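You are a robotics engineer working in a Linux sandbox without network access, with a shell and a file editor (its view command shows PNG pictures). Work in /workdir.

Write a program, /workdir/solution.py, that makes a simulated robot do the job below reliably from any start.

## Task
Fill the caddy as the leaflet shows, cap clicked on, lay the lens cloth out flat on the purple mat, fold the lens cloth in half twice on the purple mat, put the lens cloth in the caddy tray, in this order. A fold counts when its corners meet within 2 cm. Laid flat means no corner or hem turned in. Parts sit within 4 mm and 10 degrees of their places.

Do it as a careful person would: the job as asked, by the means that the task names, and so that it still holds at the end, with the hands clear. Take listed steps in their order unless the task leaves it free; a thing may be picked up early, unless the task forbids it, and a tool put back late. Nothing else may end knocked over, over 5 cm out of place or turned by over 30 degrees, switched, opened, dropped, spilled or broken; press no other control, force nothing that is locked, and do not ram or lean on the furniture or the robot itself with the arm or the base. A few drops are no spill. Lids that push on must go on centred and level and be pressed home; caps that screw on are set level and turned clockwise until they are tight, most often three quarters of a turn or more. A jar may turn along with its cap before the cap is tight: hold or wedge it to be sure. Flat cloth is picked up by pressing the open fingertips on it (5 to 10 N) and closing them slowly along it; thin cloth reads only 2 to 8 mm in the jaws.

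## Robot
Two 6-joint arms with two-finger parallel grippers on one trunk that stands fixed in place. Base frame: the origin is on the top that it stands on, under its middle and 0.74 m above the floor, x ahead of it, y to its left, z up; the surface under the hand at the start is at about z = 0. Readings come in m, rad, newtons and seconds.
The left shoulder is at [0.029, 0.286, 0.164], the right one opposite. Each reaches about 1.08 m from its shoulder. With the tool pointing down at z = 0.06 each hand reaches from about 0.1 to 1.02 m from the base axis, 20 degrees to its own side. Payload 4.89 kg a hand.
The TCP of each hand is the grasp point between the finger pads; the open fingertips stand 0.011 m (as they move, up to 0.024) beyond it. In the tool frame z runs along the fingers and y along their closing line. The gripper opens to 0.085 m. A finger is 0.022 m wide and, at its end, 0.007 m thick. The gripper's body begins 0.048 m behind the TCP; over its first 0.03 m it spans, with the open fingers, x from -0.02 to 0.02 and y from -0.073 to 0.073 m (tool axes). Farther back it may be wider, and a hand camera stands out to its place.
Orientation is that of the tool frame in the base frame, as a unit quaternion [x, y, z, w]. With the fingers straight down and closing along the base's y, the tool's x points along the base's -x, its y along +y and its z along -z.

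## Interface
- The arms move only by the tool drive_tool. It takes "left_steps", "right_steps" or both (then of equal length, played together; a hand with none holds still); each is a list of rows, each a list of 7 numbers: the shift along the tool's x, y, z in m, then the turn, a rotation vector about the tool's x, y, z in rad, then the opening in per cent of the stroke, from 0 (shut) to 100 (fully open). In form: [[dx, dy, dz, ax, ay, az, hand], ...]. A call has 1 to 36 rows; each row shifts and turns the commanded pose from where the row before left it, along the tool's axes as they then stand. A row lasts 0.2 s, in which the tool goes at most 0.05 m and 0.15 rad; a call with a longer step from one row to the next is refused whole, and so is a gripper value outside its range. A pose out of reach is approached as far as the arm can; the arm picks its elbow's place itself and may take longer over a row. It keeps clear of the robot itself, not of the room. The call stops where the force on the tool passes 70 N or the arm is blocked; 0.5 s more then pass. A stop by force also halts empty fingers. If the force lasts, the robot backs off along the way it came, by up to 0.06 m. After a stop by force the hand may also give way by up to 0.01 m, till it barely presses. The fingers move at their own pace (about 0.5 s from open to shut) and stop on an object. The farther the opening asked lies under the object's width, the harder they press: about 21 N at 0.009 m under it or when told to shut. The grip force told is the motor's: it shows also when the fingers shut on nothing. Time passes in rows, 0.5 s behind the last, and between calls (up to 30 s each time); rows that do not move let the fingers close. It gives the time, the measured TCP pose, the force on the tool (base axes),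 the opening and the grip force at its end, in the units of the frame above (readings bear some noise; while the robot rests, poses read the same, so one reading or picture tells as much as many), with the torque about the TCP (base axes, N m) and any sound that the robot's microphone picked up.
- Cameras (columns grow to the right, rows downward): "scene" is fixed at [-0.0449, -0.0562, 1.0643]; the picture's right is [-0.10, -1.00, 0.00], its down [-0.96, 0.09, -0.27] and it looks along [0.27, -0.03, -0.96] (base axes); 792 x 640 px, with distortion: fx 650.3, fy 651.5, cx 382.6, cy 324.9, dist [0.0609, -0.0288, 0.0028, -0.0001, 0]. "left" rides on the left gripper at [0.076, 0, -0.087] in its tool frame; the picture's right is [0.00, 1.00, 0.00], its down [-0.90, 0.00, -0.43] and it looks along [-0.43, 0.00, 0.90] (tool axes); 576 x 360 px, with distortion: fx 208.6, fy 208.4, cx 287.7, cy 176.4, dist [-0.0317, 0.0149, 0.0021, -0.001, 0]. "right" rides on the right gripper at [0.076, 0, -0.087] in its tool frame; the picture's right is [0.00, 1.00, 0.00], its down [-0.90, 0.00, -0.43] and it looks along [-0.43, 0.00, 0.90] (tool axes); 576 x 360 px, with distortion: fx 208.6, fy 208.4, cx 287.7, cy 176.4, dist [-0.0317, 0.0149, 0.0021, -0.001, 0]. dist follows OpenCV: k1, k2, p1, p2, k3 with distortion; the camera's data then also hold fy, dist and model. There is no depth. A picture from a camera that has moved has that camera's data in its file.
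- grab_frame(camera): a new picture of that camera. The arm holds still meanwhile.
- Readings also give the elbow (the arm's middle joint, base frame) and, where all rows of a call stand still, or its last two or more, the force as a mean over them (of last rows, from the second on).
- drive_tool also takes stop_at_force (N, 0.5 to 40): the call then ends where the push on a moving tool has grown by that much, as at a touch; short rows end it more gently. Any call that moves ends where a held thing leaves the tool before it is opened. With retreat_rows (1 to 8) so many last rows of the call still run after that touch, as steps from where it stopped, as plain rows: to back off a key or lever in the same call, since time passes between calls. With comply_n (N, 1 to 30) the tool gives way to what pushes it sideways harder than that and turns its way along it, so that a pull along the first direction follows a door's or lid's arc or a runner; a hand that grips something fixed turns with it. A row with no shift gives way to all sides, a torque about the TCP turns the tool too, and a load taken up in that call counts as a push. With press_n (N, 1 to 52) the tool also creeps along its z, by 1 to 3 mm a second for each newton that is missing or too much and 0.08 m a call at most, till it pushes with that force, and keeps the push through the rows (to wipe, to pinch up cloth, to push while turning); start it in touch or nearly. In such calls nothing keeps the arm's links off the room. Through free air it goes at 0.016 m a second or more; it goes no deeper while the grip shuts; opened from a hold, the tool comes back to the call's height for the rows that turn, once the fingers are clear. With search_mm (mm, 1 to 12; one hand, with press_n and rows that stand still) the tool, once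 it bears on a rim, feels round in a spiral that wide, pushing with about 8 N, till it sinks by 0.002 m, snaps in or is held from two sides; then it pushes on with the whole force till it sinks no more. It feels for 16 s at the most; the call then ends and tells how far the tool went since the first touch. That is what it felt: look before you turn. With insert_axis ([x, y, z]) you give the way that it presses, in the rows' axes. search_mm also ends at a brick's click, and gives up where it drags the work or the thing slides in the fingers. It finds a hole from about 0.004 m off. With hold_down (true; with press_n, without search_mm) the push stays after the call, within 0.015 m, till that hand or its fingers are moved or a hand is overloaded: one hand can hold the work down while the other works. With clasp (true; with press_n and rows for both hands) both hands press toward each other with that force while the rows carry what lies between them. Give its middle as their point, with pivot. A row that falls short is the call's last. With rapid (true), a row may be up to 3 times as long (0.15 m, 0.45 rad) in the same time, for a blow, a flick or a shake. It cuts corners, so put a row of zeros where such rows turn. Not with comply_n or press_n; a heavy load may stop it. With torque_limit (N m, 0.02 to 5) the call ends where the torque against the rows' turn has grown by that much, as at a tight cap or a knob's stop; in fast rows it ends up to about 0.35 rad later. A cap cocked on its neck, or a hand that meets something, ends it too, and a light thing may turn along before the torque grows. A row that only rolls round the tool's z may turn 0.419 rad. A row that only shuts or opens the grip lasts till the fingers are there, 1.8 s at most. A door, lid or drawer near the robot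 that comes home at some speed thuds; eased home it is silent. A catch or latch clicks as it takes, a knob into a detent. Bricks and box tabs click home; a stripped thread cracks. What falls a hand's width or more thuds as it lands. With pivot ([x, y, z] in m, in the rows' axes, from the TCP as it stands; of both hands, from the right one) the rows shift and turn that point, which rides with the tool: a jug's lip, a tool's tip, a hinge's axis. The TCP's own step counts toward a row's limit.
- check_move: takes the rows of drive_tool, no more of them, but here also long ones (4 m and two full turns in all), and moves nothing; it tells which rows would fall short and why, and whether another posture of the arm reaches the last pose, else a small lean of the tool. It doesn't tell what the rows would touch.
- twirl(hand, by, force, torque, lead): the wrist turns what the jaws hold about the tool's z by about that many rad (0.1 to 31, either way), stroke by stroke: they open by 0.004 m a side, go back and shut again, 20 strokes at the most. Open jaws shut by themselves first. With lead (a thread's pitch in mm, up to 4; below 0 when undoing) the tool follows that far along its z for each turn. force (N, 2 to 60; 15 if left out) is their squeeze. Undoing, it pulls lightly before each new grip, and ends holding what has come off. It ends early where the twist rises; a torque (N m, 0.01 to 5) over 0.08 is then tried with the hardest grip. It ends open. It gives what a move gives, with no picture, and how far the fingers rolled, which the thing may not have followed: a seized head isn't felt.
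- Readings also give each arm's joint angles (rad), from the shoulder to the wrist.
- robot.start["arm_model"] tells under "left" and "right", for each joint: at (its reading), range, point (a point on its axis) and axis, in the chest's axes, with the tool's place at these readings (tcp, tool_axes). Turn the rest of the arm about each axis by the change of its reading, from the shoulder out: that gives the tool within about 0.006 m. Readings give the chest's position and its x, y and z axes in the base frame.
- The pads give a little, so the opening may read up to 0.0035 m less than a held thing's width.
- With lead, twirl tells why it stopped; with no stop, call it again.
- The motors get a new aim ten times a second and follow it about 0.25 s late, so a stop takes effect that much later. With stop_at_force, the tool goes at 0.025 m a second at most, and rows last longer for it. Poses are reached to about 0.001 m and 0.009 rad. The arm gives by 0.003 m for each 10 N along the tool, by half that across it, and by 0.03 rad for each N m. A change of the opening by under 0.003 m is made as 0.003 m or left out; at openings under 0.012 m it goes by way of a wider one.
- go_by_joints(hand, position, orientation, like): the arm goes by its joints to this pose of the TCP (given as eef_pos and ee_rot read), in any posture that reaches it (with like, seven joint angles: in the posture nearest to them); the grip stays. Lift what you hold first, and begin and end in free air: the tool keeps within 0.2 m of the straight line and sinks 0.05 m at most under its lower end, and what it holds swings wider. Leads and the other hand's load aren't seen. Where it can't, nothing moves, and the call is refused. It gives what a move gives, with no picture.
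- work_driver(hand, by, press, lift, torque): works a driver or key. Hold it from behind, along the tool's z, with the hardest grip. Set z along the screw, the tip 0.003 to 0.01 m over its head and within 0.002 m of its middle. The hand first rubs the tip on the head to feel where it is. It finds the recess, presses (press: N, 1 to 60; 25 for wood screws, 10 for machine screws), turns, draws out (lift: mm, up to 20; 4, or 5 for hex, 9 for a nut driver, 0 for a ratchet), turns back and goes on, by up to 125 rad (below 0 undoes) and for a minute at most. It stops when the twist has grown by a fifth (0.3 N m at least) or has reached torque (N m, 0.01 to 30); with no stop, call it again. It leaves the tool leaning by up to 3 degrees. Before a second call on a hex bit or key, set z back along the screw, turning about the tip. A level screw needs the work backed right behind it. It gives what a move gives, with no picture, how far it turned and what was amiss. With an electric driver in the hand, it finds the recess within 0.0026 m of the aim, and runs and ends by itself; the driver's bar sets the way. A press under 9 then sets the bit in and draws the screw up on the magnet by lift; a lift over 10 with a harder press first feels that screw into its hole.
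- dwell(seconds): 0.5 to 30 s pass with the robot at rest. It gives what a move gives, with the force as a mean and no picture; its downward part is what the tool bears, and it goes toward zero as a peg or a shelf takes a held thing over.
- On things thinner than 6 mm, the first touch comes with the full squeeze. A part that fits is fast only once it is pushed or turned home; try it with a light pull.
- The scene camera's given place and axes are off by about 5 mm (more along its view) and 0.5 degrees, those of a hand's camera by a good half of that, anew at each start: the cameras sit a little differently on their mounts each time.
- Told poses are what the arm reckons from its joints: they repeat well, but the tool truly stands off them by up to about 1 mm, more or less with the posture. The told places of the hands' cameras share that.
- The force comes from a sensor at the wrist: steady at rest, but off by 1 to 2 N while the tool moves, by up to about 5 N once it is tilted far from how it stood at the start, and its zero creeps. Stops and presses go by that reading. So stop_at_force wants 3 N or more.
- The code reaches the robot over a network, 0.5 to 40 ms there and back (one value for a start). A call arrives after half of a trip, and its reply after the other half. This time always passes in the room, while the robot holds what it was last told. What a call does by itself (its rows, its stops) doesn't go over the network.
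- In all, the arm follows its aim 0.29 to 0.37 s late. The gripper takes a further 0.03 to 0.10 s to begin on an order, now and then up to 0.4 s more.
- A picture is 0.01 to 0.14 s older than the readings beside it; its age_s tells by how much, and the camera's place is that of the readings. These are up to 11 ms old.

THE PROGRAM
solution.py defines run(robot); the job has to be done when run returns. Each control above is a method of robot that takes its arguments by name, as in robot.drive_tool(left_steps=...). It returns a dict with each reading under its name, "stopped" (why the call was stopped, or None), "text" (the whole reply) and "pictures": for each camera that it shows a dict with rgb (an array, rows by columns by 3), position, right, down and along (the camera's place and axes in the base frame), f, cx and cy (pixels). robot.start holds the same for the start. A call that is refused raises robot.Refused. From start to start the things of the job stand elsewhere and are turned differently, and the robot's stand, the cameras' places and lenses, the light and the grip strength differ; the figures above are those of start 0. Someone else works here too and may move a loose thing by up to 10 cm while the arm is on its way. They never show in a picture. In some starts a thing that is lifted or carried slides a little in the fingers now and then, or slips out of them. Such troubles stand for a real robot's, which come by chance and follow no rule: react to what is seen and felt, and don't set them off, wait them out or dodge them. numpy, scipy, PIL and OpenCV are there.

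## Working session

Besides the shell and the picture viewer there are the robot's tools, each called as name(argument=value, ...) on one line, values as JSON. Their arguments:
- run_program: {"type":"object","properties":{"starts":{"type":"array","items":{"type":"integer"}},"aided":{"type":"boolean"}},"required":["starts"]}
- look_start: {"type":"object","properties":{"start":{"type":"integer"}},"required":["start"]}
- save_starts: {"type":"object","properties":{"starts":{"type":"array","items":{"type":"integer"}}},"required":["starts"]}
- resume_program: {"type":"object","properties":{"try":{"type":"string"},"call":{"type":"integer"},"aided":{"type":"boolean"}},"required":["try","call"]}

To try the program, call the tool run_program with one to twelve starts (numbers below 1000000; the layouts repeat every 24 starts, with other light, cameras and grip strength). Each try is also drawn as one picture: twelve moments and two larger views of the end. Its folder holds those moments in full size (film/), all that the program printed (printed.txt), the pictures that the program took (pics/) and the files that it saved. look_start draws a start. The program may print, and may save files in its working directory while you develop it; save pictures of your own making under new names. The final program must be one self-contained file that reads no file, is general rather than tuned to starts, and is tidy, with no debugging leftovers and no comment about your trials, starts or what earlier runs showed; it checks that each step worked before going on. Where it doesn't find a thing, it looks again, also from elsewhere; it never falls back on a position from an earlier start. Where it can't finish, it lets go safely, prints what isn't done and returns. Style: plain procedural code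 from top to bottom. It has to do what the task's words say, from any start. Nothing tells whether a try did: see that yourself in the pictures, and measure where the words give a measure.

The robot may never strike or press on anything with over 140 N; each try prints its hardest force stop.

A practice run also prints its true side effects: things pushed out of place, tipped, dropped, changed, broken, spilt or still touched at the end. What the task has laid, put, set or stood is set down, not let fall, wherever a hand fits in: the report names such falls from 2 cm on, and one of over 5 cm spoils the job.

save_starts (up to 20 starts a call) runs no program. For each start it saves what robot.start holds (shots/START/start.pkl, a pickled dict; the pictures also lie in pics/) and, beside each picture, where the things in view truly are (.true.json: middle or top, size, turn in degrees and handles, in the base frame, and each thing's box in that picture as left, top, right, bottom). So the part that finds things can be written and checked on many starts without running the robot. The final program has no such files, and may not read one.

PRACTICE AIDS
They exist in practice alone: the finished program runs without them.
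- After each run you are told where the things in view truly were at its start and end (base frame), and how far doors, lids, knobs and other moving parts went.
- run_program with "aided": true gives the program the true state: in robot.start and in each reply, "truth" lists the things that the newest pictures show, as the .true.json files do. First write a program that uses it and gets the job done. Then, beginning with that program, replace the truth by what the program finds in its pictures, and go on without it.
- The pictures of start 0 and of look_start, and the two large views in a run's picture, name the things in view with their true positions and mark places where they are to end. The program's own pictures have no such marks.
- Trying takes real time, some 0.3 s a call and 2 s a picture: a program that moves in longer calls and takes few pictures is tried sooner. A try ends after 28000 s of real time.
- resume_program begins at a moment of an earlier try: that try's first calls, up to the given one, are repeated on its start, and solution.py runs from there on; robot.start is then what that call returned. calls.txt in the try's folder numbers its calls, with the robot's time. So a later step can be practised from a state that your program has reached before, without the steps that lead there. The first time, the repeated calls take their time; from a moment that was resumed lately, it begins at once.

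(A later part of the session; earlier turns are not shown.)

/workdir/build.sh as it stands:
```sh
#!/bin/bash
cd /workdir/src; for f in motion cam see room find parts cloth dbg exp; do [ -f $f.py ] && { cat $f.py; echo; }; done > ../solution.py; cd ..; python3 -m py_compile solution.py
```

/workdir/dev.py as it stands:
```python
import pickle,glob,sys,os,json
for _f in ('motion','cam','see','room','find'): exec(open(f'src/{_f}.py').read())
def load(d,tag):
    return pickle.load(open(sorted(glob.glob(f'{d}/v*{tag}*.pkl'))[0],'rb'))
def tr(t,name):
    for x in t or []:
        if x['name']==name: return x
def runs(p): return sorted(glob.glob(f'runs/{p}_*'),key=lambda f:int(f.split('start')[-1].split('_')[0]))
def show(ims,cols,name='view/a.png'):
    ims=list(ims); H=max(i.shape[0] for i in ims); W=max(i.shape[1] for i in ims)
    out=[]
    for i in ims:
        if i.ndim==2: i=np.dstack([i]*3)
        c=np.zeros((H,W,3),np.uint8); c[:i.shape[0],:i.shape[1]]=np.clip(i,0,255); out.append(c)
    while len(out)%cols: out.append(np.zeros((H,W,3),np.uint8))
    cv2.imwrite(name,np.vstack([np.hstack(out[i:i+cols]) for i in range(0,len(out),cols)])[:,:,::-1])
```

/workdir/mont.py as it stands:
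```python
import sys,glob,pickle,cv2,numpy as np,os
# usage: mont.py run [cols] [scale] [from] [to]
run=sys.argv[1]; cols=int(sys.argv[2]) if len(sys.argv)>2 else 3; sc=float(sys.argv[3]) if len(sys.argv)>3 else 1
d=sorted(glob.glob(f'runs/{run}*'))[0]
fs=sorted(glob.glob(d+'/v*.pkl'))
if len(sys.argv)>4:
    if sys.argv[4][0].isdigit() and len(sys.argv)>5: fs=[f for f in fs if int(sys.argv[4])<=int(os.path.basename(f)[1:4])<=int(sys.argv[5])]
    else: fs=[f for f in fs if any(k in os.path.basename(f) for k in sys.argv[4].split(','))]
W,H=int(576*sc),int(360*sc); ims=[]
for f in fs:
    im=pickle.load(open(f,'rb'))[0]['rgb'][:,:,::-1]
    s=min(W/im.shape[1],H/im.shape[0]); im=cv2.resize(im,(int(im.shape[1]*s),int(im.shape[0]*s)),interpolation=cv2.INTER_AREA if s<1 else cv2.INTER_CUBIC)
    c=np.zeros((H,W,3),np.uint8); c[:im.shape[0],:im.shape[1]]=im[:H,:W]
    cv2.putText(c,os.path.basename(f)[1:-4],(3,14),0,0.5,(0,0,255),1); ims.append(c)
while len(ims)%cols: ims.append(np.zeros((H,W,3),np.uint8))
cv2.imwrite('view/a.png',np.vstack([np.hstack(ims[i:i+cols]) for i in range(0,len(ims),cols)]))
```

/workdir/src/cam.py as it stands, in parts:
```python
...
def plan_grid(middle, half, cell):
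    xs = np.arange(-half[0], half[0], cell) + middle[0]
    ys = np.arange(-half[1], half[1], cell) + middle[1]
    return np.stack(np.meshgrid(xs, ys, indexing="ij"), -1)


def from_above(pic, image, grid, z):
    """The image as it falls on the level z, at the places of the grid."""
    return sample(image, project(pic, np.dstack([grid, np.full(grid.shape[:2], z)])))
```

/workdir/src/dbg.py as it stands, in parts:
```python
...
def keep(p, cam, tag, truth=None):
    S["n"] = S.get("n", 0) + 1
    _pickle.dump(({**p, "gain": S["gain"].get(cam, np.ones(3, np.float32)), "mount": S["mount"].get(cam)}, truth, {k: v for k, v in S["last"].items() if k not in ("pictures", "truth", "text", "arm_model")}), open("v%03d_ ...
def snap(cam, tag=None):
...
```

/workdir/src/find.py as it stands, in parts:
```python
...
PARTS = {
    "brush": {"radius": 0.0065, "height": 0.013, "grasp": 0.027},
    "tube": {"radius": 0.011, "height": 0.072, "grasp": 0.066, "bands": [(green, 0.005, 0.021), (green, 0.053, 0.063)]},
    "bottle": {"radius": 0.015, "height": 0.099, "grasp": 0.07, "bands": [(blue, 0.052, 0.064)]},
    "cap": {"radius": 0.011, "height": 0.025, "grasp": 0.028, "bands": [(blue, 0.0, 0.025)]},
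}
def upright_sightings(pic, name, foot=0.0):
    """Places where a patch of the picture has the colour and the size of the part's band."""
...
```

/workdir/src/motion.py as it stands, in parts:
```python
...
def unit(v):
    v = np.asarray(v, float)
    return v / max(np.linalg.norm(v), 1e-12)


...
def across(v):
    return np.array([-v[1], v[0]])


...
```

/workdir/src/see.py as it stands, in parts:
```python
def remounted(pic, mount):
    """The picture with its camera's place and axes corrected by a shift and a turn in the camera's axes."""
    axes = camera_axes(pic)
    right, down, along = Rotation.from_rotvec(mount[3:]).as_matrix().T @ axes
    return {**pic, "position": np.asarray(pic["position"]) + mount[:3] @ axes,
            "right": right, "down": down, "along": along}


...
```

View /workdir/view/a.png

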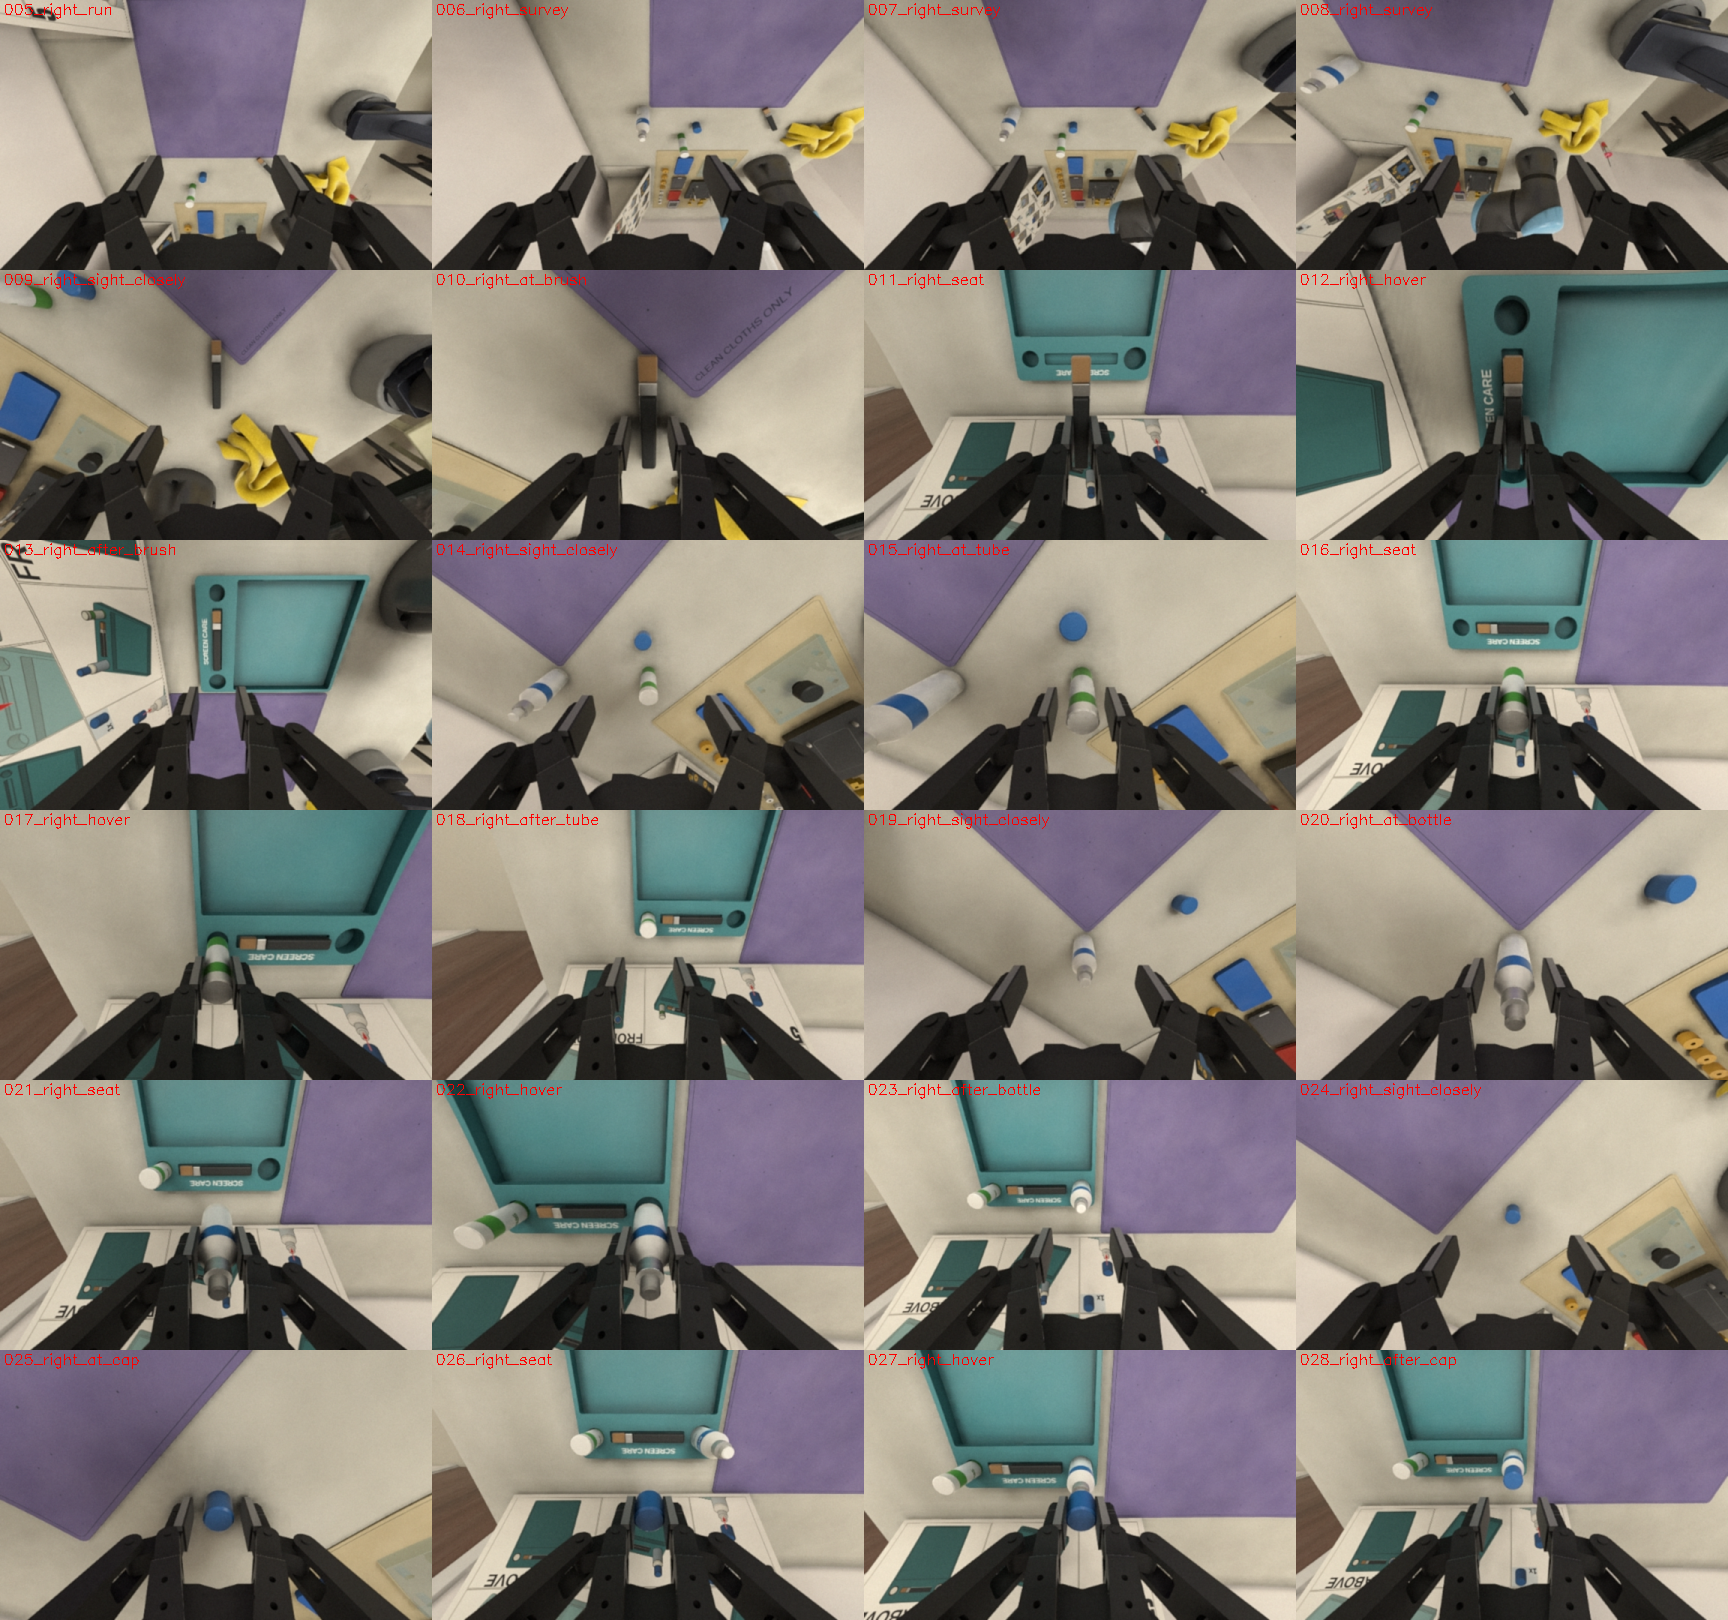

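```bash
cd /workdir && for s in 0 4 9 13 22; do grep -h "^\[down\|^\[press\|heard\|went since\|right_mean" runs/013_start$s/log.txt | tail -5 | cut -c1-150; echo; done; python3 mont.py 013_start2 3 0.9 6 14
```

```text
[down] #80 t=140/269 r 396 -258 119 h-0.0 w22.8 stopped in row 7 (right hand): the force on the tool changed by as muc 
  #81 t=142 STOP None ['heard: snap']
[press] #81 t=142/274 r 398 -258 100 h-0.0 w22.8  
right_mean force: [0.47, -0.73, 14.67]
heard: snap

right_mean force: [-0.51, 0.29, 5.76]
the right tool went since the first touch: [-0.002, -0.0003, -0.016]
[down] #84 t=189/343 r 396 -256 119 h-0.0 w22.8 stopped in row 7 (right hand): the force on the tool changed by as muc 
[press] #85 t=191/348 r 398 -257 107 h-0.0 w22.3  
right_mean force: [-0.93, -0.88, 17.51]

[down] #80 t=133/251 r 394 -256 120 h-0.0 w22.8 stopped in row 7 (right hand): the force on the tool changed by as muc 
  #81 t=135 STOP None ['heard: snap']
[press] #81 t=135/256 r 395 -256 106 h-0.0 w22.3  
right_mean force: [-0.78, -0.88, 17.55]
heard: snap

right_mean force: [-0.67, -0.07, 6.61]
the right tool went since the first touch: [-0.0044, 0.0013, -0.0159]
[down] #94 t=169/271 r 445 -208 120 h-0.0 w22.9 stopped in row 7 (right hand): the force on the tool changed by as muc 
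[press] #95 t=171/276 r 447 -208 119 h-0.0 w22.9  
right_mean force: [-2.48, 0.89, 24.96]

[down] #80 t=136/257 r 393 -259 121 h0.0 w22.8 stopped in row 7 (right hand): the force on the tool changed by as muc 
  #81 t=138 STOP None ['heard: snap']
[press] #81 t=138/262 r 393 -259 109 h0.0 w22.8  
right_mean force: [-2.15, -0.19, 21.23]
heard: snap
```

View /workdir/view/a.png

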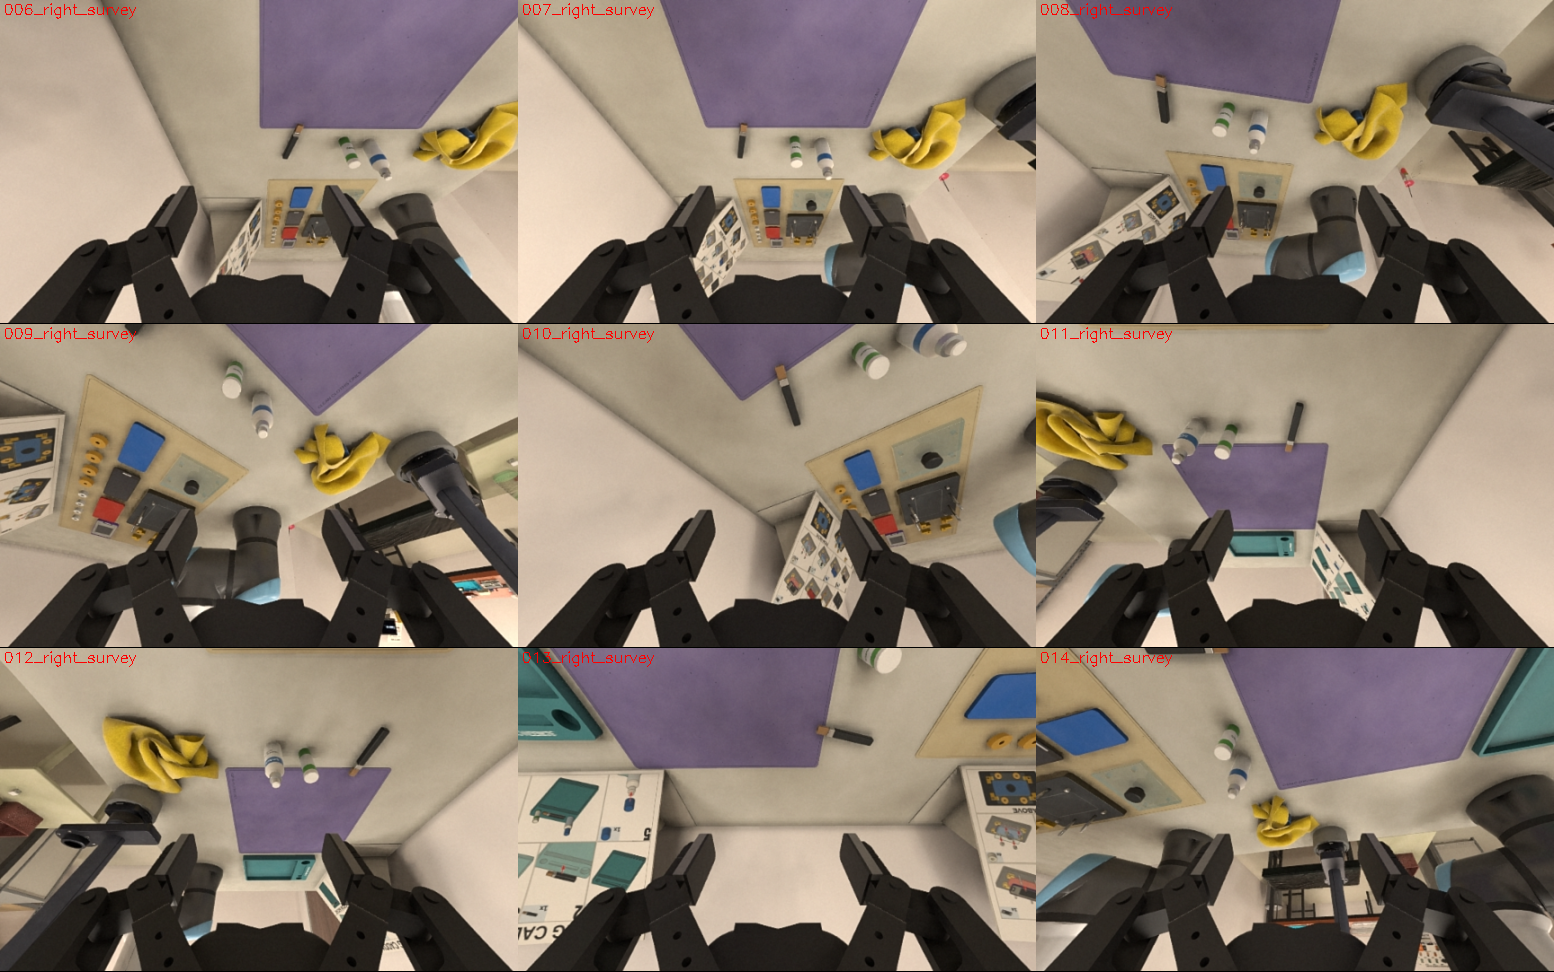

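```bash
cd /workdir
cat >> dev.py <<'EOF'
NM={'brush':'dust brush','tube':'swab tube','bottle':'mist bottle','cap':'mist bottle cap'}
def pics(d,tag=''):
    for f in sorted(glob.glob(f'{d}/v*{tag}*.pkl')):
        p,t,r=pickle.load(open(f,'rb'))
        yield os.path.basename(f)[1:-4],(remounted(p,p['mount']) if p.get('mount') is not None else p),t,r
EOF
cat > /tmp/a.py <<'EOF'
exec(open('dev.py').read())
np.set_printoptions(precision=2,suppress=True,linewidth=200)
D={}
for d in runs('013'):
  for tag,p,t,r in pics(d):
    if int(tag[:3])<6: continue
    for n in ('tube','bottle','cap'):
        x=tr(t,NM[n])
        if not x: continue
        bands=PARTS[n]['bands']
        for i,b in enumerate(bands):
            PARTS[n]['bands']=[b]
            foot=x['foot_top_z'][0]
            if n=='tube' and i==0 and 0.002<foot<0.02: PARTS[n]['bands']=bands; continue
            for s in upright_sightings(p,n,foot):
                e=s[:2]-x['centre'][:2]
                if np.linalg.norm(e)<.009:
                    v=np.array(x['centre'][:2])-p['position'][:2]; h=p['position'][2]-foot-(b[1]+b[2])/2
                    D.setdefault((n,i),[]).append((np.linalg.norm(v)/h,1000*e@unit(v),1000*e@across(unit(v)),s[2],np.hypot(h,np.linalg.norm(v))))
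            PARTS[n]['bands']=bands
for k,v in D.items():
    v=np.array(v); print(k,len(v))
    for lo,hi in ((0,.4),(.4,.55),(.55,.7),(.7,.9),(.9,1.3),(1.3,3)):
        for near in (1,0):
            m=(v[:,0]>=lo)&(v[:,0]<hi)&((v[:,4]<.2)==near)
            if m.sum()>2: print('  ',lo,'near' if near else 'far',m.sum(),v[m].mean(0),v[m,1:4].std(0))
EOF
python3 /tmp/a.py
```

```text
('tube', 0) 48
   0.4 near 8 [ 0.54 -1.11  0.24  0.98  0.16] [0.85 0.54 0.1 ]
   0.4 far 7 [ 0.49 -1.89  0.27  0.82  0.27] [1.13 1.02 0.09]
   0.55 near 7 [ 0.58 -3.49 -0.18  0.99  0.17] [0.94 1.37 0.07]
   0.7 far 4 [ 0.78 -2.89  0.21  0.9   0.34] [0.67 0.6  0.08]
   0.9 far 18 [ 1.08 -2.6   0.12  0.96  0.41] [1.54 0.94 0.07]
('tube', 1) 79
   0 far 6 [ 0.37 -2.19 -0.04  0.63  0.24] [1.34 0.7  0.06]
   0.4 far 13 [ 0.47 -1.71 -0.54  0.81  0.22] [1.22 1.13 0.07]
   0.55 far 5 [ 0.63 -2.02  0.27  0.97  0.21] [1.05 1.06 0.05]
   0.7 near 15 [ 0.81 -1.93  0.51  1.04  0.13] [1.79 1.11 0.09]
   0.7 far 12 [ 0.79 -1.51 -0.69  1.03  0.28] [1.45 1.53 0.05]
   0.9 far 16 [ 1.1  -1.86 -0.09  1.04  0.33] [1.64 1.24 0.05]
   1.3 far 12 [ 1.43 -2.02 -0.22  1.08  0.34] [1.87 1.59 0.05]
('bottle', 0) 71
   0 far 9 [ 0.37 -3.09  0.32  1.44  0.23] [1.49 1.07 0.08]
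   0.4 near 5 [ 0.48 -3.06  0.25  1.31  0.18] [1.36 1.27 0.05]
   0.4 far 6 [ 0.47 -2.5   1.95  1.13  0.22] [1.21 1.11 0.23]
   0.55 far 9 [ 0.64 -2.79  1.    0.73  0.23] [1.11 1.13 0.1 ]
   0.7 near 15 [ 0.8  -2.94  0.52  0.98  0.13] [1.49 1.26 0.16]
   0.9 far 11 [ 1.1  -3.61  0.56  0.91  0.36] [1.28 1.04 0.06]
   1.3 far 11 [ 1.49 -5.42  0.19  0.96  0.43] [1.46 0.86 0.05]
('cap', 0) 52
   0 near 3 [0.2  0.46 0.3  1.05 0.15] [0.63 0.91 0.07]
   0 far 3 [ 0.23  0.62 -0.28  1.02  0.22] [1.23 0.17 0.02]
   0.4 near 6 [ 0.46 -0.19  0.19  1.09  0.19] [2.15 0.72 0.08]
   0.4 far 6 [0.48 1.68 0.45 1.01 0.24] [1.16 1.23 0.02]
   0.55 near 3 [0.7  3.02 0.82 1.05 0.13] [0.51 0.15 0.03]
   0.7 near 12 [ 0.73  0.62 -0.09  1.09  0.13] [1.43 1.67 0.09]
   0.7 far 5 [ 0.81  2.08 -0.4   0.95  0.36] [1.99 1.22 0.04]
   0.9 far 10 [1.08 0.59 0.29 0.9  0.4 ] [3.28 1.11 0.1 ]
```

```bash
cd /workdir && cat > /tmp/a.py <<'EOF'
exec(open('dev.py').read())
ims=[]
for s,c in ((2,(.121,.098)),(26,(.121,.098)),(14,(.133,.2)),(38,(.133,.2)),(16,(.126,.192)),(3,(.162,.276)),(27,(.162,.276)),(18,(.16,.19)),(5,(.139,.137)),(10,(.176,.265)),(1,(.1,-.18)),(25,(.1,-.18))):
    st=pickle.load(open(f'shots/{s}/start.pkl','rb')); p=st['pictures']['scene']
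    g=plan_grid(c,(.16,.16),.001)[::-1,::-1]
    im=from_above(p,p['rgb'],g,.01).copy(); cv2.putText(im,str(s),(5,20),0,.7,(255,0,0),2); ims.append(im)
show(ims,6)
EOF
python3 /tmp/a.py
```

```text
(no output)
```

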